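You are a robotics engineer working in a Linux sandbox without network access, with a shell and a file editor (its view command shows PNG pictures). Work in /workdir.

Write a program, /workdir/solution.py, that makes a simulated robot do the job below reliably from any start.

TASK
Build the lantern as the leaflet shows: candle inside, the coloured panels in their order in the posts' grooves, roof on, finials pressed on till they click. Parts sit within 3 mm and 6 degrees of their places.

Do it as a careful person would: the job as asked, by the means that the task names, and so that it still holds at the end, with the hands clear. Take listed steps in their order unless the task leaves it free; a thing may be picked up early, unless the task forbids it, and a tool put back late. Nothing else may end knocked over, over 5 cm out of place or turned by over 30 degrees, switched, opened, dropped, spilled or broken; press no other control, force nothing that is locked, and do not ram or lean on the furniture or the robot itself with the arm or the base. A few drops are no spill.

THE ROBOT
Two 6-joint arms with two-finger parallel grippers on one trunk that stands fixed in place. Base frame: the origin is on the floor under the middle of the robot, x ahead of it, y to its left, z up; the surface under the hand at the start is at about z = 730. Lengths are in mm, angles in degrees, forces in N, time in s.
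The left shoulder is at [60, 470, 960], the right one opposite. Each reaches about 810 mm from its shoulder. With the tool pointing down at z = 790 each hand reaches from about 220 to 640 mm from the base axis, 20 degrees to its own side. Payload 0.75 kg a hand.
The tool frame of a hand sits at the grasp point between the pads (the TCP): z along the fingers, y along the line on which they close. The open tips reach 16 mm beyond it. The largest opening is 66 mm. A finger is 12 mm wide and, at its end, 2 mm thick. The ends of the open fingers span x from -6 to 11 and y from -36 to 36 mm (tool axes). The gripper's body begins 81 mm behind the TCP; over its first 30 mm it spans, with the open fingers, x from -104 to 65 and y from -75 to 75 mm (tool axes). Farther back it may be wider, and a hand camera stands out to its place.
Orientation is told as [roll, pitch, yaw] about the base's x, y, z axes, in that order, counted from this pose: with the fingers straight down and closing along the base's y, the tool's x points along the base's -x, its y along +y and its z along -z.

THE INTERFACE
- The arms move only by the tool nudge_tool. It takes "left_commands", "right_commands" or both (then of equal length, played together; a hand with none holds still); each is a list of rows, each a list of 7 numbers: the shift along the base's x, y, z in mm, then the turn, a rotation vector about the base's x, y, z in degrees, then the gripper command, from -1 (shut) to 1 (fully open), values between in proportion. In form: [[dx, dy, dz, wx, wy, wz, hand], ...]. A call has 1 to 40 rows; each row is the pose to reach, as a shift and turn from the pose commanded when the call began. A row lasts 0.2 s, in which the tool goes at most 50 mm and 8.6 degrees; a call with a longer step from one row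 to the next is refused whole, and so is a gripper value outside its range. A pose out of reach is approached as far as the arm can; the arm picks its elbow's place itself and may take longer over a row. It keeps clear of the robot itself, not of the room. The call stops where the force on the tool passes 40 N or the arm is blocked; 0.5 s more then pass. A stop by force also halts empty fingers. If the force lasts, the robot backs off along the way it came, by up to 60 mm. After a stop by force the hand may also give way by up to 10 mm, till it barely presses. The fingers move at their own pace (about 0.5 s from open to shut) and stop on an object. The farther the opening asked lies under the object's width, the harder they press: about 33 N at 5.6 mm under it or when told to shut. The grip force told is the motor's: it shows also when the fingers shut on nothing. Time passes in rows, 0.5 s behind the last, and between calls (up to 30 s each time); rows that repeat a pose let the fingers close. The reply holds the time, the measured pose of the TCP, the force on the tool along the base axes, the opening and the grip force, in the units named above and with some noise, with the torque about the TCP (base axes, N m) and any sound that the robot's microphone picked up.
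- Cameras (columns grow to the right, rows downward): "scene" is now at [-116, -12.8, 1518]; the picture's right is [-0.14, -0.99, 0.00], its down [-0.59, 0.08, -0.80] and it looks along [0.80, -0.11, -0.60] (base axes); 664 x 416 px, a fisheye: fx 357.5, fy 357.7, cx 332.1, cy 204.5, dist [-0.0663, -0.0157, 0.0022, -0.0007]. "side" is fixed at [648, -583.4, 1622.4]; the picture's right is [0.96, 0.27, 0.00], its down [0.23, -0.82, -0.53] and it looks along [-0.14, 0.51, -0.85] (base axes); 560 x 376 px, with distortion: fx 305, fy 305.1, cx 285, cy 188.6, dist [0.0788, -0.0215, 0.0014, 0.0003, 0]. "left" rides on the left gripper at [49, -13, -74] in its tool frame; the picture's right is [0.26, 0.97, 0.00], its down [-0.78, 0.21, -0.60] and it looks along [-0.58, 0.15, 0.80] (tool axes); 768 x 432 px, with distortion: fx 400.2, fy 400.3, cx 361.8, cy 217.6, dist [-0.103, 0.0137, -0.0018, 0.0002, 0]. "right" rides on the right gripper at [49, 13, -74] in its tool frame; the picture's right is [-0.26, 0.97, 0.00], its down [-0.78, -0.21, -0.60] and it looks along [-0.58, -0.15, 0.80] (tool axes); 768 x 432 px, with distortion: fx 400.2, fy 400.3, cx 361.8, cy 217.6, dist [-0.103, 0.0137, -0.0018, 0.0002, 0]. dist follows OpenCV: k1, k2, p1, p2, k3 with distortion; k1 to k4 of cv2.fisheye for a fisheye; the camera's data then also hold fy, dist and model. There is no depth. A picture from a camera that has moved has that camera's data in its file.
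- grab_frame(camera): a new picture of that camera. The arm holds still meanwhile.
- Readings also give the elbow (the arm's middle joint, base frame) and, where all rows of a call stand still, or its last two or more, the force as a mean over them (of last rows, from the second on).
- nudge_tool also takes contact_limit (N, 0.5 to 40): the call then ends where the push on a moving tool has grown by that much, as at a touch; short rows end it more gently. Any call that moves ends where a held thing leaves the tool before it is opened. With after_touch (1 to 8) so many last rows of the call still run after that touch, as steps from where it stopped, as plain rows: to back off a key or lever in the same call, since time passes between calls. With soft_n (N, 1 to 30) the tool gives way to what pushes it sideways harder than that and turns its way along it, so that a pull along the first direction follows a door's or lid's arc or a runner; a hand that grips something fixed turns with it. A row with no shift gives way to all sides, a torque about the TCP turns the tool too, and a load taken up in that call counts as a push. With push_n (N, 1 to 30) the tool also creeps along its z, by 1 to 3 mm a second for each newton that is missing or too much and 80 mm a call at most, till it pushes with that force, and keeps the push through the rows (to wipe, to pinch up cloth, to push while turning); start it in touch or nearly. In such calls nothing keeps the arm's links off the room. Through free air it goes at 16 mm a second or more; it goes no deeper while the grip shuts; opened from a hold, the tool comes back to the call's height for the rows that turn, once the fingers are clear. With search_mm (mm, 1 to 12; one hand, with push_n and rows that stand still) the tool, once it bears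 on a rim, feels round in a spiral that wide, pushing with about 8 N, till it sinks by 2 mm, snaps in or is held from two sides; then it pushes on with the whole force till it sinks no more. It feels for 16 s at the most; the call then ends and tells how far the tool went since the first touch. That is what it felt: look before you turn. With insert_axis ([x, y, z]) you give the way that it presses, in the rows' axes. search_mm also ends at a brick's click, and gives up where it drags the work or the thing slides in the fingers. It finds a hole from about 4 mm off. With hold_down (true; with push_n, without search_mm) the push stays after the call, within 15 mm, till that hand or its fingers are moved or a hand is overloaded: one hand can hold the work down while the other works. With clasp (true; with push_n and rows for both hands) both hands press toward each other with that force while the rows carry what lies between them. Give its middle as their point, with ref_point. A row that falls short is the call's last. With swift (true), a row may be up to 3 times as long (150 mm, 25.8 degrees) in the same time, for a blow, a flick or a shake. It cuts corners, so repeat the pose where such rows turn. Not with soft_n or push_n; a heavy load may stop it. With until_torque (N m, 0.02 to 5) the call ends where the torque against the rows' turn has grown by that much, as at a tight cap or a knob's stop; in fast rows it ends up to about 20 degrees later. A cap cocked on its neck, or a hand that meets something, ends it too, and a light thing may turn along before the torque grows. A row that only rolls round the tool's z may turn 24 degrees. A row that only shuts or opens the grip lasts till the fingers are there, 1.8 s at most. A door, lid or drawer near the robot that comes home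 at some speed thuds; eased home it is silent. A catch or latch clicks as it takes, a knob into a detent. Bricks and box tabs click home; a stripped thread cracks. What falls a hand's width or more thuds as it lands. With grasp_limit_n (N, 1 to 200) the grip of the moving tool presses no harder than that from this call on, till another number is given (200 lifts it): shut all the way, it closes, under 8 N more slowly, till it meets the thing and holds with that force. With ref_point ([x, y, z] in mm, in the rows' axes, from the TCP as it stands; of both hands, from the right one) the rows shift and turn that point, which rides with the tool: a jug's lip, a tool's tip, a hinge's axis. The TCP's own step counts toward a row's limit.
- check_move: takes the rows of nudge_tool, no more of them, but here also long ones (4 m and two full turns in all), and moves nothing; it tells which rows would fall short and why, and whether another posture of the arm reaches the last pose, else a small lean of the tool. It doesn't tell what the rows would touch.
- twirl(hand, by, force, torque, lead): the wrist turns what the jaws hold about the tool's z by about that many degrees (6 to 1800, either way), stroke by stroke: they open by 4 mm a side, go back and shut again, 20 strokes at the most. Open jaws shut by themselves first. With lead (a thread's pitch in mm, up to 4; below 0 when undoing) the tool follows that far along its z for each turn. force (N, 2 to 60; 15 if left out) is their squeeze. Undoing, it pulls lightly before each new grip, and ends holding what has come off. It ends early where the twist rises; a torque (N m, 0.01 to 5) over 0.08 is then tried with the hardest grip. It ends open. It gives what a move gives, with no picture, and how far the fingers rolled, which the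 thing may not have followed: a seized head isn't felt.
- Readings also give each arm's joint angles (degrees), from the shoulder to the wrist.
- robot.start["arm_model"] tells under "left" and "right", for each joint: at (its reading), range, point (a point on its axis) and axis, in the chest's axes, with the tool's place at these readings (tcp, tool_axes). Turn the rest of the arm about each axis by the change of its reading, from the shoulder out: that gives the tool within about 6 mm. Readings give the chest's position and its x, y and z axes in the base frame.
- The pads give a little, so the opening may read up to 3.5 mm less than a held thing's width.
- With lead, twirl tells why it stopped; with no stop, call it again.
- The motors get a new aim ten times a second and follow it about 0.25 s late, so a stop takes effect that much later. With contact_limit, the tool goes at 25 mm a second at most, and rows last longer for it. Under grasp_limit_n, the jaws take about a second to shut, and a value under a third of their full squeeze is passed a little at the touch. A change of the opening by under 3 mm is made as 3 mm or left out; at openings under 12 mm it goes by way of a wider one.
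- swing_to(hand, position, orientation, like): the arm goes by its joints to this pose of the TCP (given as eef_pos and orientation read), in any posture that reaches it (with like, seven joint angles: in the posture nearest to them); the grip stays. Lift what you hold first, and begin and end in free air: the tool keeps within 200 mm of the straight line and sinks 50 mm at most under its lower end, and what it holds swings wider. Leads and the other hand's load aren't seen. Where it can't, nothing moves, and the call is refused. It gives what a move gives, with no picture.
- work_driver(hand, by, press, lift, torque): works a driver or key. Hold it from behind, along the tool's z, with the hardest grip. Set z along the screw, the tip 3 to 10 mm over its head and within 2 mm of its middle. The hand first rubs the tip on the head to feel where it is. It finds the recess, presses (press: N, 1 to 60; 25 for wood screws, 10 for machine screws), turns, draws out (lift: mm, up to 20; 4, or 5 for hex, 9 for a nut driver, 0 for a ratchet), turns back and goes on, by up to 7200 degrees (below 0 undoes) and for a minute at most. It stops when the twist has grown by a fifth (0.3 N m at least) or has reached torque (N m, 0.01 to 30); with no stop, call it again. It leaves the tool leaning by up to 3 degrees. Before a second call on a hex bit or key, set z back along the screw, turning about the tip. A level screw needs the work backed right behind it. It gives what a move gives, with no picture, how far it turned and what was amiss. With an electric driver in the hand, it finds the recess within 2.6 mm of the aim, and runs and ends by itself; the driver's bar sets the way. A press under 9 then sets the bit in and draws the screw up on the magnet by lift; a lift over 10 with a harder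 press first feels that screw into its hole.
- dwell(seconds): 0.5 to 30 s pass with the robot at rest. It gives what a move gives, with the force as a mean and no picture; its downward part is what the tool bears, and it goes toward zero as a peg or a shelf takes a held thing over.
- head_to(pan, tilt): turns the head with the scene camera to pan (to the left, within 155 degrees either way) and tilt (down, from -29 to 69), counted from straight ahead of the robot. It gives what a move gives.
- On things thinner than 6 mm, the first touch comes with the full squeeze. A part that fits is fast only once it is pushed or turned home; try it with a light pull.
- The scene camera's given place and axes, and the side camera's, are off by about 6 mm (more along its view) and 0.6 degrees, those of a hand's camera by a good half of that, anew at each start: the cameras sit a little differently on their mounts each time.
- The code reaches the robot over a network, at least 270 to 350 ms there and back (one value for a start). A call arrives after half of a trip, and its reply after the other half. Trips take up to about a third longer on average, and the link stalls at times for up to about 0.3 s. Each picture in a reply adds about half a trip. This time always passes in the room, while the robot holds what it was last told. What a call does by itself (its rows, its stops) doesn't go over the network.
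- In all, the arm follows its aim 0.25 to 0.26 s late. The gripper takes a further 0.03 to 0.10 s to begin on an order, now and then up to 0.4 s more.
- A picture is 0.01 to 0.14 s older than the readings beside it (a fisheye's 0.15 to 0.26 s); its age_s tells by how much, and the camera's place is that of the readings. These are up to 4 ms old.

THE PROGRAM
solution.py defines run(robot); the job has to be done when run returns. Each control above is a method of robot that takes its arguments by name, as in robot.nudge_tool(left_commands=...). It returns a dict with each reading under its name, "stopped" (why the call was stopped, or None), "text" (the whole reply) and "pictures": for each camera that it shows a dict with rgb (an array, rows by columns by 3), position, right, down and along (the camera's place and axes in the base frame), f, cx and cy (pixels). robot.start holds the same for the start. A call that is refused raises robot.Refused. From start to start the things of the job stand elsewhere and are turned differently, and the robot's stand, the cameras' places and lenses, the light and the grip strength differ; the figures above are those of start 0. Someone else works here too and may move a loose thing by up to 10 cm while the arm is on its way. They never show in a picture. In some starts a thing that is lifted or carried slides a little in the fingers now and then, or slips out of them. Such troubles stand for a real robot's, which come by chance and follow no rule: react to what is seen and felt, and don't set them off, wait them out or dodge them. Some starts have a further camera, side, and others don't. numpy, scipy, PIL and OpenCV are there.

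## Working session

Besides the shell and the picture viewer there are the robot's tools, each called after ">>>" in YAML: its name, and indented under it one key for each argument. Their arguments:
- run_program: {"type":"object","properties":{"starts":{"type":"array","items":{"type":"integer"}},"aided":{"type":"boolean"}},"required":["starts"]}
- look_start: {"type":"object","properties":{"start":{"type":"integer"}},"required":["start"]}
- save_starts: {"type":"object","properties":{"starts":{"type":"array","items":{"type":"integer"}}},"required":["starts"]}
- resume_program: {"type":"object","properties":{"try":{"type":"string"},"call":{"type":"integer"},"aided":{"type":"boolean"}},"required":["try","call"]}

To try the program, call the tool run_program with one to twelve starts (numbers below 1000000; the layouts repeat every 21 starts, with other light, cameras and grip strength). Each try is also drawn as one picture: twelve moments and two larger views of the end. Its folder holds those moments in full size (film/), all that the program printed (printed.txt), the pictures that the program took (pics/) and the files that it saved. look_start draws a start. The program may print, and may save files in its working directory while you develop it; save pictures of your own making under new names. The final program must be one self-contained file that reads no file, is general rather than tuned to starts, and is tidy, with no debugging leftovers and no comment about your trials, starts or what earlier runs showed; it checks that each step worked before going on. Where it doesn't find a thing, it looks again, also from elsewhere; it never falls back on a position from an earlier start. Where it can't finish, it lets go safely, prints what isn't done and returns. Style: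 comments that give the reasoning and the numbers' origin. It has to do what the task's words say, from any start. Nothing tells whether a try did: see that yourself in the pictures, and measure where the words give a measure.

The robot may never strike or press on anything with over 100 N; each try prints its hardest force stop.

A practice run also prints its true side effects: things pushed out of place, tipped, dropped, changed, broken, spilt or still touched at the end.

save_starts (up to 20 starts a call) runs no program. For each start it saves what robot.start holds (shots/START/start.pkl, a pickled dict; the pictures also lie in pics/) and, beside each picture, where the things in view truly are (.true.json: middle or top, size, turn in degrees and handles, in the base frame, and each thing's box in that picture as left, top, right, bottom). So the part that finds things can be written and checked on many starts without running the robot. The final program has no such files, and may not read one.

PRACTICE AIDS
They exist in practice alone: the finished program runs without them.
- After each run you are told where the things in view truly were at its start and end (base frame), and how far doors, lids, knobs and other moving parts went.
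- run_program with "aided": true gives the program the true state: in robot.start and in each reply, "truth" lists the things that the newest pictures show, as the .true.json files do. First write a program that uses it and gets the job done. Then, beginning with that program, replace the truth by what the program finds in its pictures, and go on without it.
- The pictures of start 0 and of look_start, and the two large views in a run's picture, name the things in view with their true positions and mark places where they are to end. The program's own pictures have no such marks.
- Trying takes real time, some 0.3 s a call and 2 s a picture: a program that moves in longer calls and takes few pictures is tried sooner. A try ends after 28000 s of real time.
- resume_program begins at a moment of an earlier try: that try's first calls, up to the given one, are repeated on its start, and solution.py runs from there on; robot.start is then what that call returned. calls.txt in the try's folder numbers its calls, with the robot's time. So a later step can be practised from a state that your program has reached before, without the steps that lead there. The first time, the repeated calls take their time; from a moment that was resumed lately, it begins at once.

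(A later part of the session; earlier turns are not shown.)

```bash
cd /workdir; mkdir -p v; cat > tl.py <<'E'
import json,glob,pickle,numpy as np,cv2
def truth(s):
    out=[]
    for f in sorted(glob.glob(f'shots/{s}/pics/*.true.json')):
        for t in json.load(open(f))['things']:
            if not any(o['name']==t['name'] and o['centre']==t['centre'] for o in out): out.append(t)
    return out
def start(s): return pickle.load(open(f'shots/{s}/start.pkl','rb'))
def sheet(ims,n,fn,scale=1):
    h=max(i.shape[0] for i in ims); w=max(i.shape[1] for i in ims)
    rows=(len(ims)+n-1)//n
    S=np.zeros((rows*h,n*w,3),np.uint8)
    for k,i in enumerate(ims):
        S[k//n*h:k//n*h+i.shape[0],k%n*w:k%n*w+i.shape[1]]=i
    if scale!=1: S=cv2.resize(S,None,fx=scale,fy=scale,interpolation=cv2.INTER_CUBIC if scale>1 else cv2.INTER_AREA)
    cv2.imwrite(fn,S[...,::-1])
E
python3 -c "
from tl import *
for s in list(range(22)):
    d=start(s)
    print('==',s,list(d['pictures']),d['left_eef_pos'],d['right_eef_pos'],d['head pan, tilt'],d['chest position'])
    T=truth(s)
    names=sorted(set(t['name'] for t in T))
    for n in names:
        l=[t for t in T if t['name']==n]
        print('  ',n,l[0]['size'],[(tuple(int(x) for x in t['centre']),t['yaw'],t['tilt']) for t in l])
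"

```

```text
== 0 ['scene', 'right', 'left', 'side'] [394.4, 138.7, 966.6] [378.6, -177.1, 998.4] [-8.0, 36.6] [-0.1, -0.1, 960.0]
   battery candle [38.0, 38.0, 36.0] [((498, 193, 754), -90.0, 0)]
   blue panel [90.0, 4.0, 113.0] [((514, -277, 792), -90.0, 2)]
   brass finial [18.0, 18.0, 31.0] [((473, 123, 751), -90.0, 0), ((473, 68, 751), -90.0, 0), ((525, 123, 751), -90.0, 0), ((525, 68, 751), -90.0, 0)]
   candle holder [48.0, 48.0, 31.0] [((498, 263, 751), -90.0, 0)]
   domed roof [138.0, 138.0, 60.0] [((538, -417, 766), -90.0, 0)]
   green panel [90.0, 4.0, 113.0] [((602, -277, 792), -90.0, 2)]
   grooved post [18.0, 18.0, 147.0] [((593, 253, 812), -90.0, 0), ((593, 193, 812), 0.0, 0), ((593, 133, 812), 0.0, 0), ((593, 73, 812), -90.0, 0)]
   lantern base [148.0, 148.0, 22.0] [((564, -75, 741), -90.0, 0)]
   red panel [90.0, 4.0, 113.0] [((558, -277, 792), -90.0, 2)]
   yellow panel [90.0, 4.0, 113.0] [((470, -277, 792), -90.0, 2)]
== 1 ['scene', 'right', 'left', 'side'] [325.0, 141.7, 1038.6] [321.4, -148.4, 1020.9] [-17.1, 62.7] [-0.1, -0.0, 960.0]
   battery candle [38.0, 38.0, 36.0] [((351, 246, 748), -48.0, 0)]
   blue panel [90.0, 4.0, 113.0] [((509, -334, 792), -87.0, 2)]
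   brass finial [18.0, 18.0, 31.0] [((473, 73, 751), -90.0, 0), ((473, 18, 751), -90.0, 0), ((525, 73, 751), -90.0, 0), ((525, 18, 751), -90.0, 0)]
   candle holder [48.0, 48.0, 31.0] [((480, 155, 751), 150.0, 0)]
   domed roof [138.0, 138.0, 60.0] [((540, -473, 766), -87.0, 0)]
   green panel [90.0, 4.0, 113.0] [((596, -330, 792), -87.0, 2)]
   grooved post [18.0, 18.0, 147.0] [((593, 203, 812), -90.0, 0), ((593, 143, 812), 0.0, 0), ((593, 83, 812), 0.0, 0), ((593, 23, 812), -90.0, 0)]
   lantern base [148.0, 148.0, 22.0] [((536, -161, 741), -89.0, 0)]
   red panel [90.0, 4.0, 113.0] [((553, -332, 792), -87.0, 2)]
   yellow panel [90.0, 4.0, 113.0] [((465, -337, 792), -87.0, 2)]
== 2 ['scene', 'right', 'left', 'side'] [328.0, 134.4, 1059.0] [338.3, -103.6, 973.1] [13.0, 60.4] [-0.1, 0.0, 960.0]
   battery candle [38.0, 38.0, 36.0] [((394, 192, 748), 10.0, 0)]
   blue panel [90.0, 4.0, 113.0] [((510, -277, 792), -93.0, 2)]
   brass finial [18.0, 18.0, 31.0] [((473, 123, 751), -90.0, 0), ((473, 68, 751), -90.0, 0), ((525, 123, 751), -90.0, 0), ((525, 68, 751), -90.0, 0)]
   candle holder [48.0, 48.0, 31.0] [((320, 220, 745), 122.0, 0)]
   domed roof [138.0, 138.0, 60.0] [((526, -418, 766), -93.0, 0)]
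   green panel [90.0, 4.0, 113.0] [((598, -282, 792), -93.0, 2)]
   grooved post [18.0, 18.0, 147.0] [((593, 253, 812), -90.0, 0), ((593, 193, 812), 0.0, 0), ((593, 133, 812), 0.0, 0), ((593, 73, 812), -90.0, 0)]
   lantern base [148.0, 148.0, 22.0] [((549, -95, 741), -87.0, 0)]
   red panel [90.0, 4.0, 113.0] [((554, -280, 792), -93.0, 2)]
   yellow panel [90.0, 4.0, 113.0] [((466, -274, 792), -93.0, 2)]
== 3 ['scene', 'right', 'left', 'side'] [367.5, 199.1, 1011.9] [274.6, -92.8, 1074.1] [6.7, 40.7] [-0.0, 0.0, 959.9]
   battery candle [38.0, 38.0, 36.0] [((337, 236, 748), 57.0, 0)]
   blue panel [90.0, 4.0, 113.0] [((514, -277, 792), -90.0, 2)]
   brass finial [18.0, 18.0, 31.0] [((473, 123, 751), -90.0, 0), ((473, 68, 751), -90.0, 0), ((525, 123, 751), -90.0, 0), ((525, 68, 751), -90.0, 0)]
   candle holder [48.0, 48.0, 31.0] [((469, 214, 751), -5.0, 0)]
   domed roof [138.0, 138.0, 60.0] [((538, -417, 766), -90.0, 0)]
   green panel [90.0, 4.0, 113.0] [((602, -277, 792), -90.0, 2)]
   grooved post [18.0, 18.0, 147.0] [((593, 253, 812), -90.0, 0), ((593, 193, 812), 0.0, 0), ((593, 133, 812), 0.0, 0), ((593, 73, 812), -90.0, 0)]
   lantern base [148.0, 148.0, 22.0] [((536, -111, 741), -93.0, 0)]
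   red panel [90.0, 4.0, 113.0] [((558, -277, 792), -90.0, 2)]
   yellow panel [90.0, 4.0, 113.0] [((470, -277, 792), -90.0, 2)]
== 4 ['scene', 'right', 'left', 'side'] [319.6, 152.6, 1034.5] [338.1, -103.8, 984.3] [-8.5, 68.8] [0.1, -0.1, 959.9]
   battery candle [38.0, 38.0, 36.0] [((503, 262, 754), 146.0, 0)]
   blue panel [90.0, 4.0, 113.0] [((528, -279, 792), -94.0, 2)]
   brass finial [18.0, 18.0, 31.0] [((473, 123, 751), -90.0, 0), ((473, 68, 751), -90.0, 0), ((525, 123, 751), -90.0, 0), ((525, 68, 751), -90.0, 0)]
   candle holder [48.0, 48.0, 31.0] [((419, 180, 747), 72.0, 7)]
   domed roof [138.0, 138.0, 60.0] [((543, -420, 766), -94.0, 0)]
   green panel [90.0, 4.0, 113.0] [((616, -285, 792), -94.0, 2)]
   grooved post [18.0, 18.0, 147.0] [((593, 253, 812), -90.0, 0), ((593, 193, 812), 0.0, 0), ((593, 133, 812), 0.0, 0), ((593, 73, 812), -90.0, 0)]
   lantern base [148.0, 148.0, 22.0] [((528, -97, 741), -90.0, 0)]
   red panel [90.0, 4.0, 113.0] [((572, -282, 792), -94.0, 2)]
   yellow panel [90.0, 4.0, 113.0] [((484, -276, 792), -94.0, 2)]
== 5 ['scene', 'right', 'left', 'side'] [401.5, 213.9, 968.4] [331.6, -124.6, 1047.3] [-11.6, 50.8] [-0.0, 0.0, 959.9]
   battery candle [38.0, 38.0, 36.0] [((357, 205, 748), -119.0, 0)]
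   blue panel [90.0, 4.0, 113.0] [((524, -283, 792), -90.0, 2)]
   brass finial [18.0, 18.0, 31.0] [((473, 123, 751), -90.0, 0), ((473, 68, 751), -90.0, 0), ((525, 123, 751), -90.0, 0), ((525, 68, 751), -90.0, 0)]
   candle holder [48.0, 48.0, 31.0] [((475, 283, 751), 89.0, 0)]
   domed roof [138.0, 138.0, 60.0] [((548, -423, 766), -90.0, 0)]
   green panel [90.0, 4.0, 113.0] [((612, -283, 792), -90.0, 2)]
   grooved post [18.0, 18.0, 147.0] [((593, 253, 812), -90.0, 0), ((593, 193, 812), 0.0, 0), ((593, 133, 812), 0.0, 0), ((593, 73, 812), -90.0, 0)]
   lantern base [148.0, 148.0, 22.0] [((552, -124, 741), -89.0, 0)]
   red panel [90.0, 4.0, 113.0] [((568, -283, 792), -90.0, 2)]
   yellow panel [90.0, 4.0, 113.0] [((480, -283, 792), -90.0, 2)]
== 6 ['scene', 'right', 'left', 'side'] [390.3, 149.1, 969.4] [333.1, -118.8, 984.9] [-0.3, 65.5] [-0.1, 0.2, 960.2]
   battery candle [38.0, 38.0, 36.0] [((288, 233, 748), 146.0, 0)]
   blue panel [90.0, 4.0, 113.0] [((514, -277, 792), -90.0, 2)]
   brass finial [18.0, 18.0, 31.0] [((473, 123, 751), -90.0, 0), ((473, 68, 751), -90.0, 0), ((525, 123, 751), -90.0, 0), ((525, 68, 751), -90.0, 0)]
   candle holder [48.0, 48.0, 31.0] [((419, 198, 747), -56.0, 7)]
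   domed roof [138.0, 138.0, 60.0] [((538, -417, 766), -90.0, 0)]
   green panel [90.0, 4.0, 113.0] [((602, -277, 792), -90.0, 2)]
   grooved post [18.0, 18.0, 147.0] [((593, 253, 812), -90.0, 0), ((593, 193, 812), 0.0, 0), ((593, 133, 812), 0.0, 0), ((593, 73, 812), -90.0, 0)]
   lantern base [148.0, 148.0, 22.0] [((559, -82, 741), -86.0, 0)]
   red panel [90.0, 4.0, 113.0] [((558, -277, 792), -90.0, 2)]
   yellow panel [90.0, 4.0, 113.0] [((470, -277, 792), -90.0, 2)]
== 7 ['scene', 'right', 'left', 'side'] [319.5, 152.3, 1026.8] [336.6, -109.6, 1013.3] [-17.7, 30.2] [0.0, 0.2, 959.9]
   battery candle [38.0, 38.0, 36.0] [((382, 223, 748), 177.0, 0)]
   blue panel [90.0, 4.0, 113.0] [((522, -282, 792), -89.0, 2)]
   brass finial [18.0, 18.0, 31.0] [((473, 123, 751), -90.0, 0), ((473, 68, 751), -90.0, 0), ((525, 123, 751), -90.0, 0), ((525, 68, 751), -90.0, 0)]
   candle holder [48.0, 48.0, 31.0] [((484, 352, 745), -100.0, 0)]
   domed roof [138.0, 138.0, 60.0] [((548, -422, 766), -89.0, 0)]
   green panel [90.0, 4.0, 113.0] [((610, -281, 792), -89.0, 2)]
   grooved post [18.0, 18.0, 147.0] [((593, 253, 812), -90.0, 0), ((593, 193, 812), 0.0, 0), ((593, 133, 812), 0.0, 0), ((593, 73, 812), -90.0, 0)]
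   lantern base [148.0, 148.0, 22.0] [((554, -115, 741), -83.0, 0)]
   red panel [90.0, 4.0, 113.0] [((566, -281, 792), -89.0, 2)]
   yellow panel [90.0, 4.0, 113.0] [((478, -283, 792), -89.0, 2)]
== 8 ['scene', 'right', 'left', 'side'] [322.1, 147.7, 1010.6] [333.6, -117.0, 1030.0] [-27.8, 68.8] [-0.1, -0.1, 960.0]
   battery candle [38.0, 38.0, 36.0] [((380, 241, 748), -60.0, 0)]
   blue panel [90.0, 4.0, 113.0] [((499, -279, 792), -90.0, 2)]
   brass finial [18.0, 18.0, 31.0] [((473, 123, 751), -90.0, 0), ((473, 68, 751), -90.0, 0), ((525, 123, 751), -90.0, 0), ((525, 68, 751), -90.0, 0)]
   candle holder [48.0, 48.0, 31.0] [((491, 235, 751), 19.0, 0)]
   domed roof [138.0, 138.0, 60.0] [((524, -418, 766), -90.0, 0)]
   green panel [90.0, 4.0, 113.0] [((587, -278, 792), -90.0, 2)]
   grooved post [18.0, 18.0, 147.0] [((593, 253, 812), -90.0, 0), ((593, 193, 812), 0.0, 0), ((593, 133, 812), 0.0, 0), ((593, 73, 812), -90.0, 0)]
   lantern base [148.0, 148.0, 22.0] [((532, -114, 741), -92.0, 0)]
   red panel [90.0, 4.0, 113.0] [((543, -278, 792), -90.0, 2)]
   yellow panel [90.0, 4.0, 113.0] [((455, -279, 792), -90.0, 2)]
== 9 ['scene', 'right', 'left', 'side'] [380.7, 172.7, 978.0] [335.6, -113.2, 978.0] [-9.0, 57.2] [0.2, -0.1, 960.0]
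   battery candle [38.0, 38.0, 36.0] [((464, 181, 754), 149.0, 0)]
   blue panel [90.0, 4.0, 113.0] [((514, -277, 792), -90.0, 2)]
   brass finial [18.0, 18.0, 31.0] [((473, 123, 751), -90.0, 0), ((473, 68, 751), -90.0, 0), ((525, 123, 751), -90.0, 0), ((525, 68, 751), -90.0, 0)]
   candle holder [48.0, 48.0, 31.0] [((376, 309, 745), 14.0, 0)]
   domed roof [138.0, 138.0, 60.0] [((538, -417, 766), -90.0, 0)]
   green panel [90.0, 4.0, 113.0] [((602, -277, 792), -90.0, 2)]
   grooved post [18.0, 18.0, 147.0] [((593, 253, 812), -90.0, 0), ((593, 193, 812), 0.0, 0), ((593, 133, 812), 0.0, 0), ((593, 73, 812), -90.0, 0)]
   lantern base [148.0, 148.0, 22.0] [((540, -104, 741), -92.0, 0)]
   red panel [90.0, 4.0, 113.0] [((558, -277, 792), -90.0, 2)]
   yellow panel [90.0, 4.0, 113.0] [((470, -277, 792), -90.0, 2)]
== 10 ['scene', 'right', 'left', 'side'] [324.9, 141.0, 1048.6] [272.7, -99.8, 1070.1] [3.8, 41.5] [-0.1, -0.0, 960.1]
   battery candle [38.0, 38.0, 36.0] [((350, 274, 748), -86.0, 0)]
   blue panel [90.0, 4.0, 113.0] [((537, -279, 792), -93.0, 2)]
   brass finial [18.0, 18.0, 31.0] [((473, 123, 751), -90.0, 0), ((473, 68, 751), -90.0, 0), ((525, 123, 751), -90.0, 0), ((525, 68, 751), -90.0, 0)]
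   candle holder [48.0, 48.0, 31.0] [((376, 204, 745), -125.0, 0)]
   domed roof [138.0, 138.0, 60.0] [((553, -420, 766), -93.0, 0)]
   green panel [90.0, 4.0, 113.0] [((625, -284, 792), -93.0, 2)]
   grooved post [18.0, 18.0, 147.0] [((593, 253, 812), -90.0, 0), ((593, 193, 812), 0.0, 0), ((593, 133, 812), 0.0, 0), ((593, 73, 812), -90.0, 0)]
   lantern base [148.0, 148.0, 22.0] [((535, -117, 741), -89.0, 0)]
   red panel [90.0, 4.0, 113.0] [((581, -281, 792), -93.0, 2)]
   yellow panel [90.0, 4.0, 113.0] [((493, -276, 792), -93.0, 2)]
== 11 ['scene', 'right', 'left', 'side'] [379.2, 177.4, 994.4] [326.7, -136.3, 1023.9] [7.3, 40.3] [0.1, -0.0, 960.1]
   battery candle [38.0, 38.0, 36.0] [((365, 216, 748), 129.0, 0)]
   blue panel [90.0, 4.0, 113.0] [((512, -283, 792), -92.0, 2)]
   brass finial [18.0, 18.0, 31.0] [((473, 123, 751), -90.0, 0), ((473, 68, 751), -90.0, 0), ((525, 123, 751), -90.0, 0), ((525, 68, 751), -90.0, 0)]
   candle holder [48.0, 48.0, 31.0] [((454, 213, 751), -34.0, 0)]
   domed roof [138.0, 138.0, 60.0] [((531, -424, 766), -92.0, 0)]
   green panel [90.0, 4.0, 113.0] [((600, -287, 792), -92.0, 2)]
   grooved post [18.0, 18.0, 147.0] [((593, 253, 812), -90.0, 0), ((593, 193, 812), 0.0, 0), ((593, 133, 812), 0.0, 0), ((593, 73, 812), -90.0, 0)]
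   lantern base [148.0, 148.0, 22.0] [((569, -105, 741), -97.0, 0)]
   red panel [90.0, 4.0, 113.0] [((556, -285, 792), -92.0, 2)]
   yellow panel [90.0, 4.0, 113.0] [((468, -281, 792), -92.0, 2)]
== 12 ['scene', 'right', 'left', 'side'] [274.8, 94.2, 1063.9] [324.1, -142.8, 995.5] [-17.4, 32.8] [-0.1, 0.2, 959.9]
   battery candle [38.0, 38.0, 36.0] [((313, 202, 748), -118.0, 0)]
   blue panel [90.0, 4.0, 113.0] [((504, -276, 792), -90.0, 2)]
   brass finial [18.0, 18.0, 31.0] [((473, 123, 751), -90.0, 0), ((473, 68, 751), -90.0, 0), ((525, 123, 751), -90.0, 0), ((525, 68, 751), -90.0, 0)]
   candle holder [48.0, 48.0, 31.0] [((375, 307, 745), 58.0, 0)]
   domed roof [138.0, 138.0, 60.0] [((528, -416, 766), -90.0, 0)]
   green panel [90.0, 4.0, 113.0] [((592, -276, 792), -90.0, 2)]
   grooved post [18.0, 18.0, 147.0] [((593, 253, 812), -90.0, 0), ((593, 193, 812), 0.0, 0), ((593, 133, 812), 0.0, 0), ((593, 73, 812), -90.0, 0)]
   lantern base [148.0, 148.0, 22.0] [((528, -97, 741), -90.0, 0)]
   red panel [90.0, 4.0, 113.0] [((548, -276, 792), -90.0, 2)]
   yellow panel [90.0, 4.0, 113.0] [((460, -276, 792), -90.0, 2)]
== 13 ['scene', 'right', 'left', 'side'] [275.5, 91.8, 1076.4] [332.6, -122.0, 1047.9] [3.7, 47.2] [-0.2, 0.0, 960.1]
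   battery candle [38.0, 38.0, 36.0] [((478, 206, 754), -70.0, 0)]
   blue panel [90.0, 4.0, 113.0] [((514, -277, 792), -90.0, 2)]
   brass finial [18.0, 18.0, 31.0] [((473, 123, 751), -90.0, 0), ((473, 68, 751), -90.0, 0), ((525, 123, 751), -90.0, 0), ((525, 68, 751), -90.0, 0)]
   candle holder [48.0, 48.0, 31.0] [((287, 199, 745), 51.0, 0)]
   domed roof [138.0, 138.0, 60.0] [((538, -417, 766), -90.0, 0)]
   green panel [90.0, 4.0, 113.0] [((602, -277, 792), -90.0, 2)]
   grooved post [18.0, 18.0, 147.0] [((593, 253, 812), -90.0, 0), ((593, 193, 812), 0.0, 0), ((593, 133, 812), 0.0, 0), ((593, 73, 812), -90.0, 0)]
   lantern base [148.0, 148.0, 22.0] [((571, -111, 741), -89.0, 0)]
   red panel [90.0, 4.0, 113.0] [((558, -277, 792), -90.0, 2)]
   yellow panel [90.0, 4.0, 113.0] [((470, -277, 792), -90.0, 2)]
== 14 ['scene', 'right', 'left', 'side'] [336.8, 109.5, 1003.6] [378.5, -177.8, 989.6] [-14.5, 62.7] [-0.0, 0.4, 960.0]
   battery candle [38.0, 38.0, 36.0] [((390, 196, 748), 107.0, 0)]
   blue panel [90.0, 4.0, 113.0] [((514, -277, 792), -90.0, 2)]
   brass finial [18.0, 18.0, 31.0] [((473, 123, 751), -90.0, 0), ((473, 68, 751), -90.0, 0), ((525, 123, 751), -90.0, 0), ((525, 68, 751), -90.0, 0)]
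   candle holder [48.0, 48.0, 31.0] [((501, 353, 745), 95.0, 0)]
   domed roof [138.0, 138.0, 60.0] [((538, -417, 766), -90.0, 0)]
   green panel [90.0, 4.0, 113.0] [((602, -277, 792), -90.0, 2)]
   grooved post [18.0, 18.0, 147.0] [((593, 253, 812), -90.0, 0), ((593, 193, 812), 0.0, 0), ((593, 133, 812), 0.0, 0), ((593, 73, 812), -90.0, 0)]
   lantern base [148.0, 148.0, 22.0] [((590, -114, 741), -95.0, 0)]
   red panel [90.0, 4.0, 113.0] [((558, -277, 792), -90.0, 2)]
   yellow panel [90.0, 4.0, 113.0] [((470, -277, 792), -90.0, 2)]
== 15 ['scene', 'right', 'left', 'side'] [365.6, 204.1, 1011.7] [386.1, -159.0, 967.3] [-15.8, 40.2] [0.0, -0.1, 960.0]
   battery candle [38.0, 38.0, 36.0] [((331, 326, 748), 98.0, 0)]
   blue panel [90.0, 4.0, 113.0] [((489, -277, 792), -90.0, 2)]
   brass finial [18.0, 18.0, 31.0] [((473, 123, 751), -90.0, 0), ((473, 68, 751), -90.0, 0), ((525, 123, 751), -90.0, 0), ((525, 68, 751), -90.0, 0)]
   candle holder [48.0, 48.0, 31.0] [((419, 250, 747), 118.0, 7)]
   domed roof [138.0, 138.0, 60.0] [((514, -417, 766), -90.0, 0)]
   green panel [90.0, 4.0, 113.0] [((577, -277, 792), -90.0, 2)]
   grooved post [18.0, 18.0, 147.0] [((593, 253, 812), -90.0, 0), ((593, 193, 812), 0.0, 0), ((593, 133, 812), 0.0, 0), ((593, 73, 812), -90.0, 0)]
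   lantern base [148.0, 148.0, 22.0] [((543, -103, 741), -92.0, 0)]
   red panel [90.0, 4.0, 113.0] [((533, -277, 792), -90.0, 2)]
   yellow panel [90.0, 4.0, 113.0] [((445, -277, 792), -90.0, 2)]
== 16 ['scene', 'right', 'left', 'side'] [323.0, 145.5, 1038.9] [369.3, -196.1, 1008.9] [-25.2, 68.8] [0.1, 0.1, 960.0]
   battery candle [38.0, 38.0, 36.0] [((324, 228, 748), -151.0, 0)]
   blue panel [90.0, 4.0, 113.0] [((505, -284, 792), -87.0, 2)]
   brass finial [18.0, 18.0, 31.0] [((473, 123, 751), -90.0, 0), ((473, 68, 751), -90.0, 0), ((525, 123, 751), -90.0, 0), ((525, 68, 751), -90.0, 0)]
   candle holder [48.0, 48.0, 31.0] [((488, 348, 745), 48.0, 0)]
   domed roof [138.0, 138.0, 60.0] [((536, -423, 766), -87.0, 0)]
   green panel [90.0, 4.0, 113.0] [((593, -280, 792), -87.0, 2)]
   grooved post [18.0, 18.0, 147.0] [((593, 253, 812), -90.0, 0), ((593, 193, 812), 0.0, 0), ((593, 133, 812), 0.0, 0), ((593, 73, 812), -90.0, 0)]
   lantern base [148.0, 148.0, 22.0] [((575, -99, 741), -90.0, 0)]
   red panel [90.0, 4.0, 113.0] [((549, -282, 792), -87.0, 2)]
   yellow panel [90.0, 4.0, 113.0] [((461, -286, 792), -87.0, 2)]
== 17 ['scene', 'right', 'left', 'side'] [314.1, 164.9, 1076.3] [391.3, -147.0, 974.6] [-2.3, 35.8] [-0.0, 0.0, 960.0]
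   battery candle [38.0, 38.0, 36.0] [((494, 253, 754), -29.0, 0)]
   blue panel [90.0, 4.0, 113.0] [((514, -277, 792), -90.0, 2)]
   brass finial [18.0, 18.0, 31.0] [((473, 123, 751), -90.0, 0), ((473, 68, 751), -90.0, 0), ((525, 123, 751), -90.0, 0), ((525, 68, 751), -90.0, 0)]
   candle holder [48.0, 48.0, 31.0] [((321, 261, 745), 13.0, 0)]
   domed roof [138.0, 138.0, 60.0] [((538, -417, 766), -90.0, 0)]
   green panel [90.0, 4.0, 113.0] [((602, -277, 792), -90.0, 2)]
   grooved post [18.0, 18.0, 147.0] [((593, 253, 812), -90.0, 0), ((593, 193, 812), 0.0, 0), ((593, 133, 812), 0.0, 0), ((593, 73, 812), -90.0, 0)]
   lantern base [148.0, 148.0, 22.0] [((551, -95, 741), -86.0, 0)]
   red panel [90.0, 4.0, 113.0] [((558, -277, 792), -90.0, 2)]
   yellow panel [90.0, 4.0, 113.0] [((470, -277, 792), -90.0, 2)]
== 18 ['scene', 'right', 'left', 'side'] [335.3, 114.3, 1022.5] [372.9, -189.6, 982.2] [-27.9, 58.7] [-0.1, -0.0, 960.1]
   battery candle [38.0, 38.0, 36.0] [((467, 252, 754), -58.0, 0)]
   blue panel [90.0, 4.0, 113.0] [((494, -276, 792), -89.0, 2)]
   brass finial [18.0, 18.0, 31.0] [((473, 123, 751), -90.0, 0), ((473, 68, 751), -90.0, 0), ((525, 123, 751), -90.0, 0), ((525, 68, 751), -90.0, 0)]
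   candle holder [48.0, 48.0, 31.0] [((373, 249, 745), 141.0, 0)]
   domed roof [138.0, 138.0, 60.0] [((521, -415, 766), -89.0, 0)]
   green panel [90.0, 4.0, 113.0] [((582, -275, 792), -89.0, 2)]
   grooved post [18.0, 18.0, 147.0] [((593, 253, 812), -90.0, 0), ((593, 193, 812), 0.0, 0), ((593, 133, 812), 0.0, 0), ((593, 73, 812), -90.0, 0)]
   lantern base [148.0, 148.0, 22.0] [((562, -91, 741), -76.0, 0)]
   red panel [90.0, 4.0, 113.0] [((538, -275, 792), -89.0, 2)]
   yellow panel [90.0, 4.0, 113.0] [((450, -277, 792), -89.0, 2)]
== 19 ['scene', 'right', 'left', 'side'] [323.6, 143.6, 996.0] [374.9, -184.3, 1004.7] [-18.2, 55.0] [0.1, 0.1, 960.1]
   battery candle [38.0, 38.0, 36.0] [((498, 193, 754), -90.0, 0)]
   blue panel [90.0, 4.0, 113.0] [((512, -281, 792), -91.0, 2)]
   brass finial [18.0, 18.0, 31.0] [((473, 123, 751), -90.0, 0), ((473, 68, 751), -90.0, 0), ((525, 123, 751), -90.0, 0), ((525, 68, 751), -90.0, 0)]
   candle holder [48.0, 48.0, 31.0] [((343, 254, 745), 58.0, 0)]
   domed roof [138.0, 138.0, 60.0] [((535, -421, 766), -91.0, 0)]
   green panel [90.0, 4.0, 113.0] [((600, -282, 792), -91.0, 2)]
   grooved post [18.0, 18.0, 147.0] [((593, 253, 812), -90.0, 0), ((593, 193, 812), 0.0, 0), ((593, 133, 812), 0.0, 0), ((593, 73, 812), -90.0, 0)]
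   lantern base [148.0, 148.0, 22.0] [((552, -110, 741), -84.0, 0)]
   red panel [90.0, 4.0, 113.0] [((556, -281, 792), -91.0, 2)]
   yellow panel [90.0, 4.0, 113.0] [((468, -281, 792), -91.0, 2)]
== 20 ['scene', 'right', 'left', 'side'] [274.1, 95.8, 1073.6] [324.1, -141.7, 1011.3] [-4.3, 37.3] [-0.2, 0.1, 960.1]
   battery candle [38.0, 38.0, 36.0] [((498, 193, 754), -90.0, 0)]
   blue panel [90.0, 4.0, 113.0] [((508, -278, 792), -92.0, 2)]
   brass finial [18.0, 18.0, 31.0] [((473, 123, 751), -90.0, 0), ((473, 68, 751), -90.0, 0), ((525, 123, 751), -90.0, 0), ((525, 68, 751), -90.0, 0)]
   candle holder [48.0, 48.0, 31.0] [((304, 189, 745), 35.0, 0)]
   domed roof [138.0, 138.0, 60.0] [((526, -418, 766), -92.0, 0)]
   green panel [90.0, 4.0, 113.0] [((596, -281, 792), -92.0, 2)]
   grooved post [18.0, 18.0, 147.0] [((593, 253, 812), -90.0, 0), ((593, 193, 812), 0.0, 0), ((593, 133, 812), 0.0, 0), ((593, 73, 812), -90.0, 0)]
   lantern base [148.0, 148.0, 22.0] [((591, -98, 741), -177.0, 0)]
   red panel [90.0, 4.0, 113.0] [((552, -279, 792), -92.0, 2)]
   yellow panel [90.0, 4.0, 113.0] [((464, -276, 792), -92.0, 2)]
== 21 ['scene', 'right', 'left', 'side'] [328.4, 133.3, 996.4] [337.0, -108.1, 1028.5] [-4.1, 60.7] [0.1, 0.1, 959.8]
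   battery candle [38.0, 38.0, 36.0] [((498, 193, 754), -90.0, 0)]
   blue panel [90.0, 4.0, 113.0] [((514, -277, 792), -90.0, 2)]
   brass finial [18.0, 18.0, 31.0] [((473, 123, 751), -90.0, 0), ((473, 68, 751), -90.0, 0), ((525, 123, 751), -90.0, 0), ((525, 68, 751), -90.0, 0)]
   candle holder [48.0, 48.0, 31.0] [((498, 263, 751), -90.0, 0)]
   domed roof [138.0, 138.0, 60.0] [((538, -417, 766), -90.0, 0)]
   green panel [90.0, 4.0, 113.0] [((602, -277, 792), -90.0, 2)]
   grooved post [18.0, 18.0, 147.0] [((593, 253, 812), -90.0, 0), ((593, 193, 812), 0.0, 0), ((593, 133, 812), 0.0, 0), ((593, 73, 812), -90.0, 0)]
   lantern base [148.0, 148.0, 22.0] [((564, -75, 741), -90.0, 0)]
   red panel [90.0, 4.0, 113.0] [((558, -277, 792), -90.0, 2)]
   yellow panel [90.0, 4.0, 113.0] [((470, -277, 792), -90.0, 2)]
```

```bash
cd /workdir; python3 -c "
from tl import *
sheet([start(s)['pictures']['scene']['rgb'][100:380,100:600] for s in range(21)],3,'v/scenes.png')
"

```

```text
(no output)
```

View /workdir/v/scenes.png

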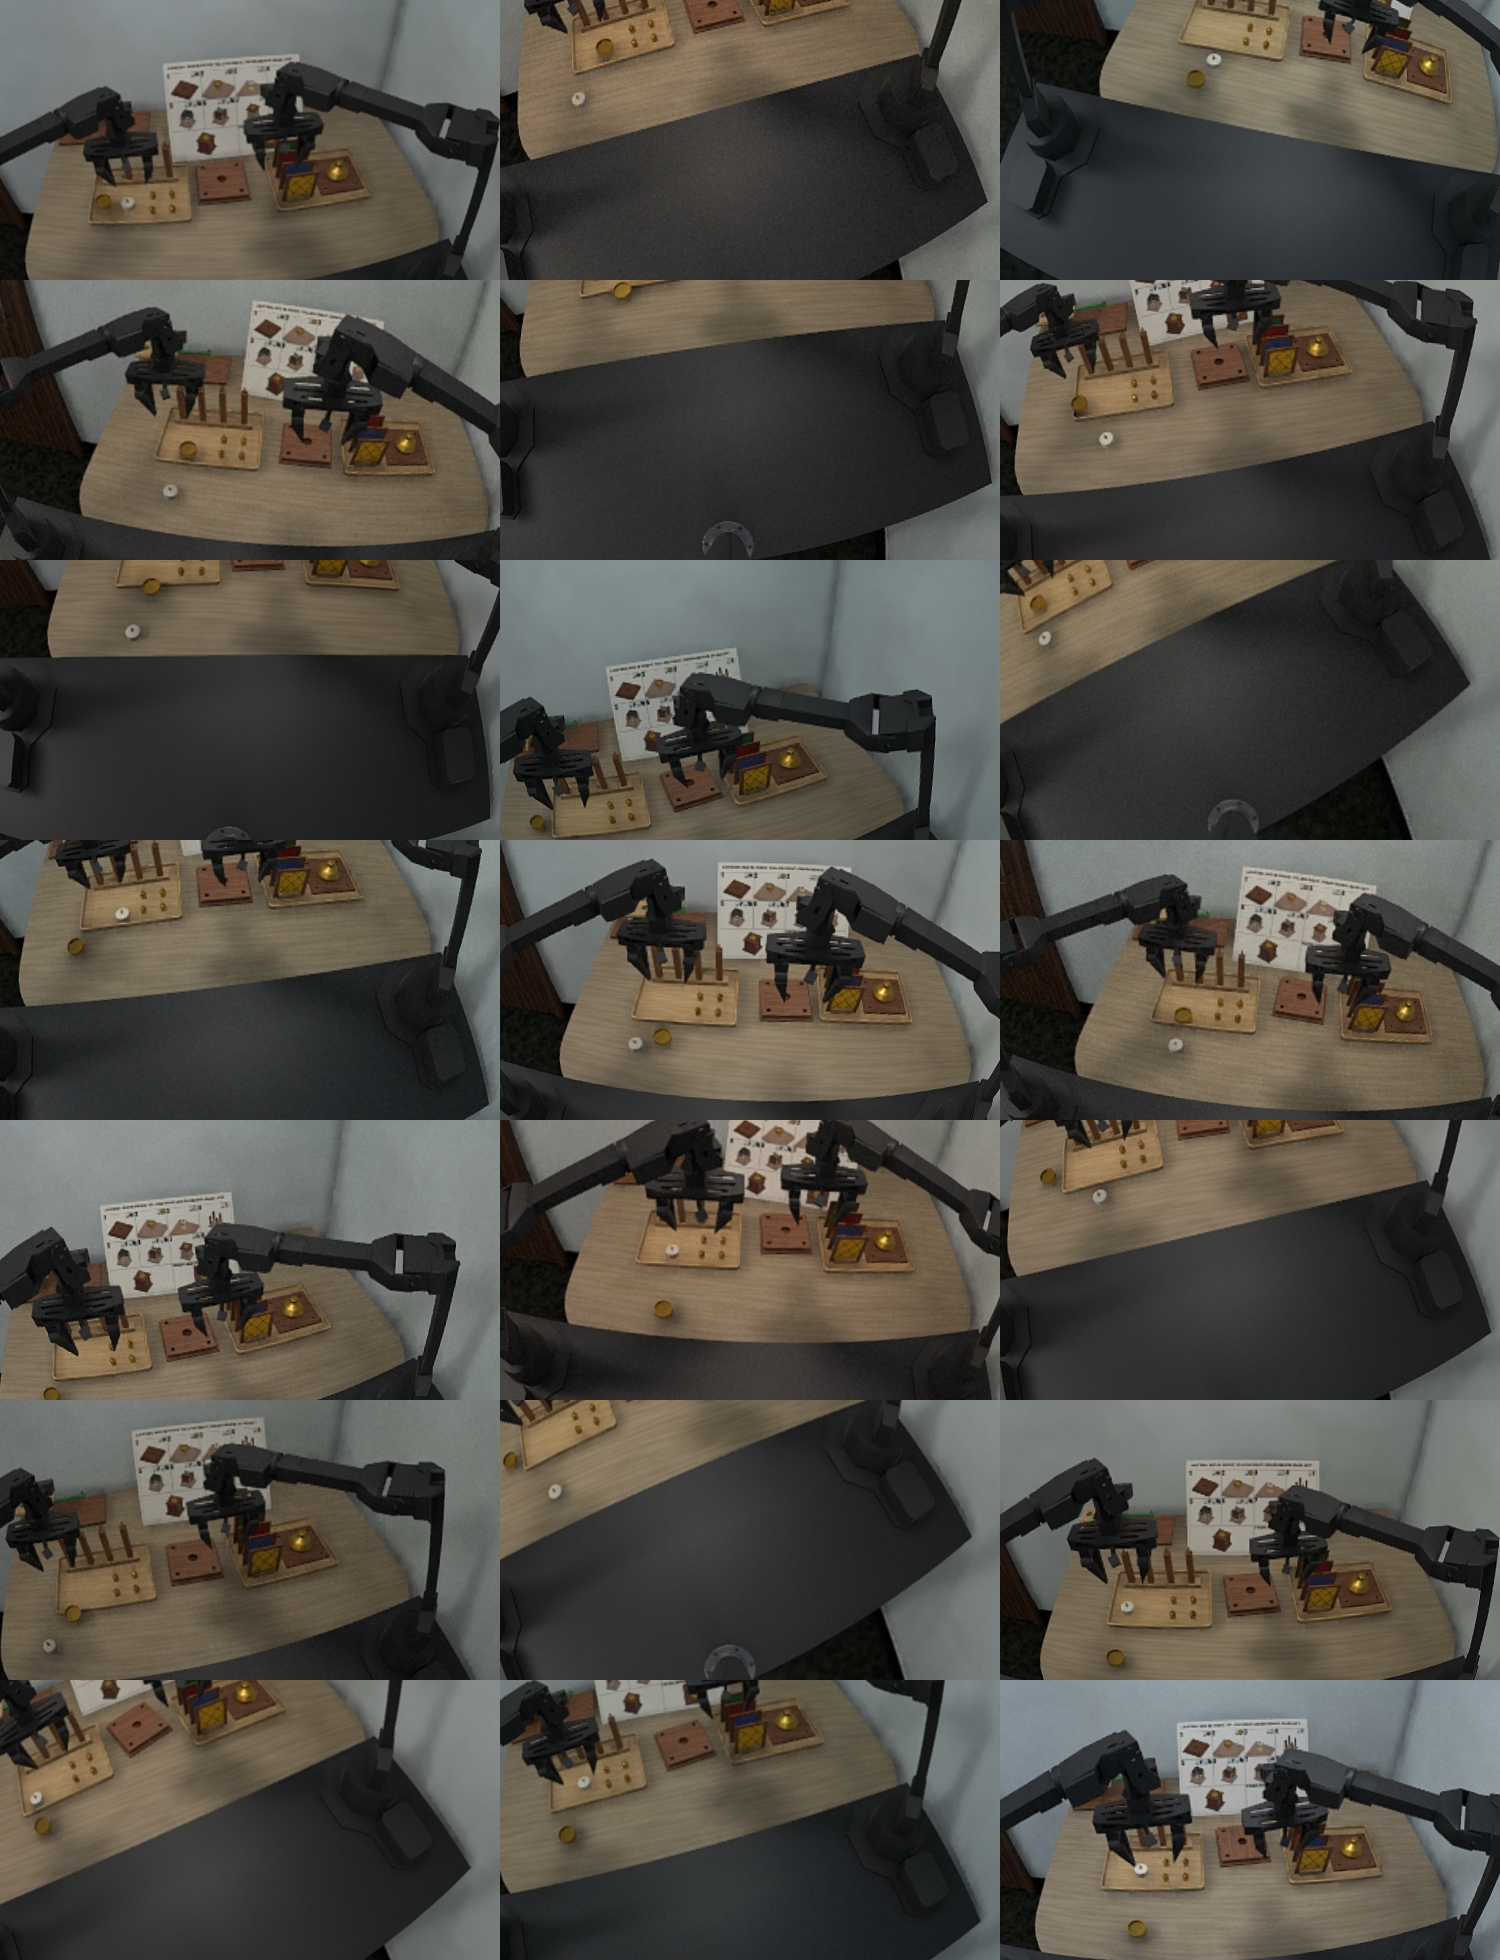

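```bash
cd /workdir; cat > ex_lib.py <<'E'
import numpy as np, cv2, json, pickle, time
from scipy.spatial.transform import Rotation as Rot
R0=np.diag([-1.,1,-1])
def ori(r,p,y): return Rot.from_euler('xyz',[r,p,y],degrees=True).as_matrix()@R0
def rpy(R): return Rot.from_matrix(R@R0).as_euler('xyz',degrees=True)
class H:
    def __init__(s,robot,side):
        s.r=robot; s.side=side; s.last=robot.start; s.g=1.0
        s.p=np.array(robot.start[side+'_eef_pos'],float); s.R=ori(*robot.start[side+'_orientation'])
    def pose(s): return np.array(s.last[s.side+'_eef_pos'],float), ori(*s.last[s.side+'_orientation'])
    def go(s,p=None,R=None,g=None,v=35,hold=0,**kw):
        p=s.p if p is None else np.array(p,float); R=s.R if R is None else R
        if g is not None: s.g=g
        d=p-s.p; w=Rot.from_matrix(R@s.R.T).as_rotvec(degrees=True)
        n=int(max(1,np.ceil(np.linalg.norm(d)/v),np.ceil(np.linalg.norm(w)/7)))
        rows=[[*map(float,d*k/n),*map(float,w*k/n),s.g] for k in range(1,n+1)]
        rows+=[rows[-1]]*hold
        s.last=s.r.nudge_tool(**{s.side+'_commands':rows},**kw)
        s.p=p; s.R=R
        P,Q=s.pose()
        print(s.side,'t',s.last['time'],'cmd',p.round(1),rpy(R).round(1),'err',(P-p).round(1),Rot.from_matrix(Q@R.T).as_rotvec(degrees=True).round(1),'F',s.last[s.side+'_contact_force'],'op',s.last[s.side+'_opening'],s.last['stopped'],list(s.last.get('pictures',{})))
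        return s.last
E
cat ex_lib.py > solution.py; cat >> solution.py <<'E'
def run(robot):
    L=H(robot,'left'); R=H(robot,'right')
    r=L.go([330,330,1030],ori(0,0,0))
    print(r['text'])
    print({k:v for k,v in r.items() if k not in('text','pictures')})
    r=robot.head_to(pan=-5,tilt=42); print(r['text'])
    R.go([420,-420,1030],ori(0,0,0))
    r=robot.grab_frame(camera='scene'); print(r['text']); print(list(r))
    R.go([500,-110,1000],ori(0,-30,10))
    robot.grab_frame(camera='right')
    R.go([620,-30,960],ori(0,-35,10))
    robot.grab_frame(camera='right')
    R.go([620,-170,960],ori(0,-35,10))
    robot.grab_frame(camera='right')
    R.go([620,-170,880],ori(0,-35,10))
    robot.grab_frame(camera='right')
    R.go([620,-30,880],ori(0,-35,10))
    robot.grab_frame(camera='right')
    R.go([520,-75,850],ori(0,0,0))
    robot.grab_frame(camera='right')
    R.go([420,-277,900],ori(0,0,0))
    robot.grab_frame(camera='right')
    R.go([500,-417,900],ori(0,0,0))
    robot.grab_frame(camera='right')
    L.go([470,220,830],ori(0,0,0))
    robot.grab_frame(camera='left')
    L.go([470,95,830],ori(0,0,0))
    robot.grab_frame(camera='left')
    L.go([470,160,930],ori(0,0,0))
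    L.go([580,160,930],ori(0,0,0))
    robot.grab_frame(camera='left')
E
```

```text
(no output)
```

>>> run_program:
  starts: [0]
  aided: true

```text
start 0: the program ran to its end; ended at 35 s after 27 calls; force stops 0; side effects: none; picture: runs/003_start0/film.png
truly, at the start (base frame, mm): lantern base middle [564.0, -75.0, 741.0], turned -90.0 degrees; candle holder middle [498.0, 263.0, 751.0], turned -90.0 degrees; battery candle middle [498.0, 193.0, 754.0], turned -90.0 degrees; grooved post middle [593.0, 253.0, 812.0], turned -90.0 degrees; red panel middle [558.0, -277.0, 792.0], turned -90.0 degrees; grooved post middle [593.0, 193.0, 812.0], turned 0.0 degrees; yellow panel middle [470.0, -277.0, 792.0], turned -90.0 degrees; grooved post middle [593.0, 133.0, 812.0], turned 0.0 degrees; green panel middle [602.0, -277.0, 792.0], turned -90.0 degrees; grooved post middle [593.0, 73.0, 812.0], turned -90.0 degrees; blue panel middle [514.0, -277.0, 792.0], turned -90.0 degrees; domed roof middle [538.0, -417.0, 766.0], turned -90.0 degrees; brass finial middle [473.0, 123.0, 751.0], turned -90.0 degrees; brass finial middle [473.0, 68.0, 751.0], turned -90.0 degrees; brass finial middle [525.0, 123.0, 751.0], turned -90.0 degrees; brass finial middle [525.0, 68.0, 751.0], turned -90.0 degrees
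truly, at the end (base frame, mm): lantern base middle [564.0, -75.0, 741.0], turned -90.0 degrees; candle holder middle [498.0, 263.0, 751.0], turned -90.0 degrees; battery candle middle [498.0, 193.0, 754.0], turned -90.0 degrees; grooved post middle [593.0, 253.0, 812.0], turned -90.0 degrees; red panel middle [558.0, -277.0, 792.0], turned -90.0 degrees; grooved post middle [593.0, 193.0, 812.0], turned 0.0 degrees; yellow panel middle [470.0, -277.0, 792.0], turned -90.0 degrees; grooved post middle [593.0, 133.0, 812.0], turned 0.0 degrees; green panel middle [602.0, -277.0, 792.0], turned -90.0 degrees; grooved post middle [593.0, 73.0, 812.0], turned -90.0 degrees; blue panel middle [514.0, -277.0, 792.0], turned -90.0 degrees; domed roof middle [538.0, -417.0, 766.0], turned -90.0 degrees; brass finial middle [473.0, 123.0, 751.0], turned -90.0 degrees; brass finial middle [473.0, 68.0, 751.0], turned -90.0 degrees; brass finial middle [525.0, 123.0, 751.0], turned -90.0 degrees; brass finial middle [525.0, 68.0, 751.0], turned -90.0 degrees
inial', 'centre': [525.0, 68.0, 751.0], 'size': [18.0, 18.0, 31.0], 'yaw': -90.0, 'tilt': 0, 'foot_top_z': [736.0, 767.0]}]}
time: 3.5
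left_eef_pos: [333.8, 326.5, 1030.4]
left_orientation: [0.0, 0.4, 0.0]
left_contact_force: [5.6, -3.6, 1.5]
left_wrist_torque: [-0.05, -0.17, 0.03]
left_opening: 66.0
left_finger_force: 0.0
left_joint angles: [27.6, -8.9, 0.0, 105.7, 0.2, 83.6, 27.5]
left_elbow: [71.0, 464.1, 1265.9]
right_eef_pos: [378.7, -177.1, 998.5]
right_orientation: [-0.5, 0.4, 0.1]
right_contact_force: [0.8, -0.7, 0.3]
right_wrist_torque: [-0.04, 0.07, 0.01]
right_opening: 66.0
right_finger_force: 0.0
right_joint angles: [42.6, 15.4, 0.0, 81.3, 0.0, 84.0, 42.5]
right_elbow: [161.0, -377.0, 1233.0]
chest position: [-0.1, -0.1, 960.0]
chest axes: [[1.0, 0.0, 0.0], [0.0, 1.0, 0.0], [0.0, 0.0, 1.0]]
head pan, tilt: [-4.9, 41.9]
right t 5.9 cmd [ 420. -420. 1030.] [0. 0. 0.] err [-0.2  1.8 -6.7] [0.3 1.6 0.1] F [0.9, 0.9, -5.0] op 66.0 None []
taken
['stopped', 'text', 'taken', 'truth', 'pictures']
right t 9.2 cmd [ 500. -110. 1000.] [  0. -30.  10.] err [-2.7 -3.8 -0.3] [-0.1  0.6  0.3] F [-6.7, -5.7, -1.6] op 66.0 None []
right t 11.4 cmd [620. -30. 960.] [ -0. -35.  10.] err [-30.7 -19.7   6.5] [-0.   1.6  0.6] F [-3.1, -2.1, 0.5] op 66.0 None []
right t 13.7 cmd [ 620. -170.  960.] [ -0. -35.  10.] err [-30.1 -20.2  -9.8] [-0.8  2.9  0.4] F [10.0, 5.9, 0.7] op 66.0 None []
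right t 15.6 cmd [ 620. -170.  880.] [ -0. -35.  10.] err [-30.7 -20.5  15.2] [0.4 1.1 0.5] F [1.4, 1.3, 2.2] op 66.0 None []
right t 17.8 cmd [620. -30. 880.] [ -0. -35.  10.] err [-31.4 -23.2   7.5] [-0.2  1.4  0.6] F [-10.6, -11.1, -1.4] op 66.0 None []
right t 20.3 cmd [520. -75. 850.] [0. 0. 0.] err [-32.6 -22.  -10.1] [-0.8  1.9  0.4] F [11.6, 9.6, -1.3] op 66.0 None []
right t 23.0 cmd [ 420. -277.  900.] [0. 0. 0.] err [-30.5 -19.4   5.9] [0. 2. 0.] F [6.2, 2.9, -0.1] op 66.0 None []
right t 25.2 cmd [ 500. -417.  900.] [0. 0. 0.] err [-34.1 -18.1  12.6] [ 0.9  1.  -0. ] F [-7.6, -1.3, -0.9] op 66.0 None []
left t 28.1 cmd [470. 220. 830.] [0. 0. 0.] err [-4.4  3.2  5.4] [-0.4  0.   0. ] F [-6.2, 4.0, 0.0] op 66.0 None []
left t 30.2 cmd [470.  95. 830.] [0. 0. 0.] err [-1.6  3.   2.1] [-0.6 -0.3 -0. ] F [-8.9, 7.6, 0.0] op 66.0 None []
left t 32.2 cmd [470. 160. 930.] [0. 0. 0.] err [  0.5  -1.7 -14.2] [ 0.3  0.8 -0. ] F [8.8, -6.8, -0.7] op 66.0 None []
left t 34.0 cmd [580. 160. 930.] [0. 0. 0.] err [-27.2  -1.4   4.7] [-0.8 -0.7  0.1] F [-0.3, 0.0, 1.6] op 66.0 None []
```

```bash
cd /workdir; ls runs/003_start0 runs/003_start0/pics; head -c 2500 runs/003_start0/printed.txt; cat runs/003_start0/calls.txt | head -30
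```

```text
runs/003_start0:
calls.txt
film
film.png
pics
printed.txt
solution.py

runs/003_start0/pics:
000_left.json
000_left.png
000_right.json
000_right.png
000_scene.json
000_scene.png
000_side.json
000_side.png
005_scene.json
005_scene.png
007_right.json
007_right.png
010_right.json
010_right.png
012_right.json
012_right.png
014_right.json
014_right.png
017_right.json
017_right.png
019_right.json
019_right.png
022_right.json
022_right.png
024_right.json
024_right.png
027_left.json
027_left.png
029_left.json
029_left.png
033_left.json
033_left.png
left t 2.1 cmd [ 330.  330. 1030.] [0. 0. 0.] err [ 4.5 -4.8  0.3] [0.  0.3 0. ] F [5.4, -3.4, 1.6] op 66.0 None []
time: 2.1
left_eef_pos: [334.5, 325.2, 1030.3]
left_orientation: [0.0, 0.3, 0.0]
left_contact_force: [5.4, -3.4, 1.6]
left_wrist_torque: [-0.12, -0.15, 0.0]
left_opening: 66.0
left_finger_force: 0.0
left_joint angles: [27.7, -8.7, 0.0, 105.5, 0.1, 83.5, 27.6]
left_elbow: [71.9, 464.2, 1266.1]
right_eef_pos: [378.7, -177.2, 998.5]
right_orientation: [-0.5, 0.4, 0.1]
right_contact_force: [0.2, -0.4, -1.0]
right_wrist_torque: [-0.01, 0.08, 0.01]
right_opening: 66.0
right_finger_force: 0.1
right_joint angles: [42.6, 15.4, 0.0, 81.3, 0.0, 84.0, 42.5]
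right_elbow: [161.0, -377.0, 1233.0]
left joints allow a turn about the tool's z of: [200.0, -140.0]
chest position: [-0.1, -0.1, 960.0]
chest axes: [[1.0, 0.0, 0.0], [0.0, 1.0, 0.0], [0.0, 0.0, 1.0]]
head pan, tilt: [-8.0, 36.6]
{'stopped': None, 'time': 2.1, 'left_eef_pos': [334.5, 325.2, 1030.3], 'left_orientation': [0.0, 0.3, 0.0], 'left_contact_force': [5.4, -3.4, 1.6], 'left_wrist_torque': [-0.12, -0.15, 0.0], 'left_opening': 66.0, 'left_finger_force': 0.0, 'left_joint angles': [27.7, -8.7, 0.0, 105.5, 0.1, 83.5, 27.6], 'left_elbow': [71.9, 464.2, 1266.1], 'right_eef_pos': [378.7, -177.2, 998.5], 'right_orientation': [-0.5, 0.4, 0.1], 'right_contact_force': [0.2, -0.4, -1.0], 'right_wrist_torque': [-0.01, 0.08, 0.01], 'right_opening': 66.0, 'right_finger_force': 0.1, 'right_joint angles': [42.6, 15.4, 0.0, 81.3, 0.0, 84.0, 42.5], 'right_elbow': [161.0, -377.0, 1233.0], "left joints allow a turn about the tool's z of": [200.0, -140.0], 'chest position': [-0.1, -0.1, 960.0], 'chest axes': [[1.0, 0.0, 0.0], [0.0, 1.0, 0.0], [0.0, 0.0, 1.0]], 'head pan, tilt': [-8.0, 36.6], 'truth': [{'name': 'lantern base', 'centre': [564.0, -75.0, 741.0], 'size': [148.0, 148.0, 22.0], 'yaw': -90.0, 'tilt': 0, 'foot_top_z': [730.0, 752.0]}, {'name': 'candle holder', 'centre': [498.0, 263.0, 751.0], 'size': [48.0, 48.0, 31.0], 'yaw': -90.0, 'tilt': 0, 'foot_top_z': [736.0, 767.0]}, {'name': 'battery candle', 'centre': [498.0, 193.0, 754.0], 'size': [38.0, 38.0, 36.0], 'yaw': -90.0, 'tilt': 0, 'foot_top_z': [736.0, 772.0]}, {'name': 'grooved post', 'centre': [593.0, 253.0, 812.0], 'size': [18.0, 18.0, 147.0], 'yaw': -90.0, 'tilt': 0, 'foot_top_z': [739.0, 886.0]}, {'name': 'red panel', 'centre': [558.0, -277.0, 792.0], 'size': [90.0, 4.0, 113.0], 'yaw': -90.0, 'tilt': 2, 'foot_top_z': [736.0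, 849.0]}, {'name': 'groov1 2.1 s nudge_tool
2 3.5 s head_to
3 5.9 s nudge_tool
4 6.2 s grab_frame
5 9.2 s nudge_tool
6 9.5 s grab_frame
7 11.4 s nudge_tool
8 11.7 s grab_frame
9 13.7 s nudge_tool
10 14.0 s grab_frame
11 15.6 s nudge_tool
12 15.9 s grab_frame
13 17.8 s nudge_tool
14 18.1 s grab_frame
15 20.3 s nudge_tool
16 20.6 s grab_frame
17 23.0 s nudge_tool
18 23.3 s grab_frame
19 25.2 s nudge_tool
20 25.5 s grab_frame
21 28.1 s nudge_tool
22 28.4 s grab_frame
23 30.2 s nudge_tool
24 30.5 s grab_frame
25 32.2 s nudge_tool
26 34.0 s nudge_tool
27 34.3 s grab_frame
```

```bash
cd /workdir; python3 -c "
from tl import *
L=lambda n:cv2.imread('runs/003_start0/pics/'+n+'.png')[...,::-1]
sheet([L(n)[::-1,::-1] for n in ['007_right','010_right','012_right','014_right','017_right','019_right']],2,'v/a.png')
sheet([L(n)[::-1,::-1] for n in ['022_right','024_right','027_left','029_left','033_left']]+[L('005_scene')],2,'v/b.png')
"
```

```text
(no output)
```

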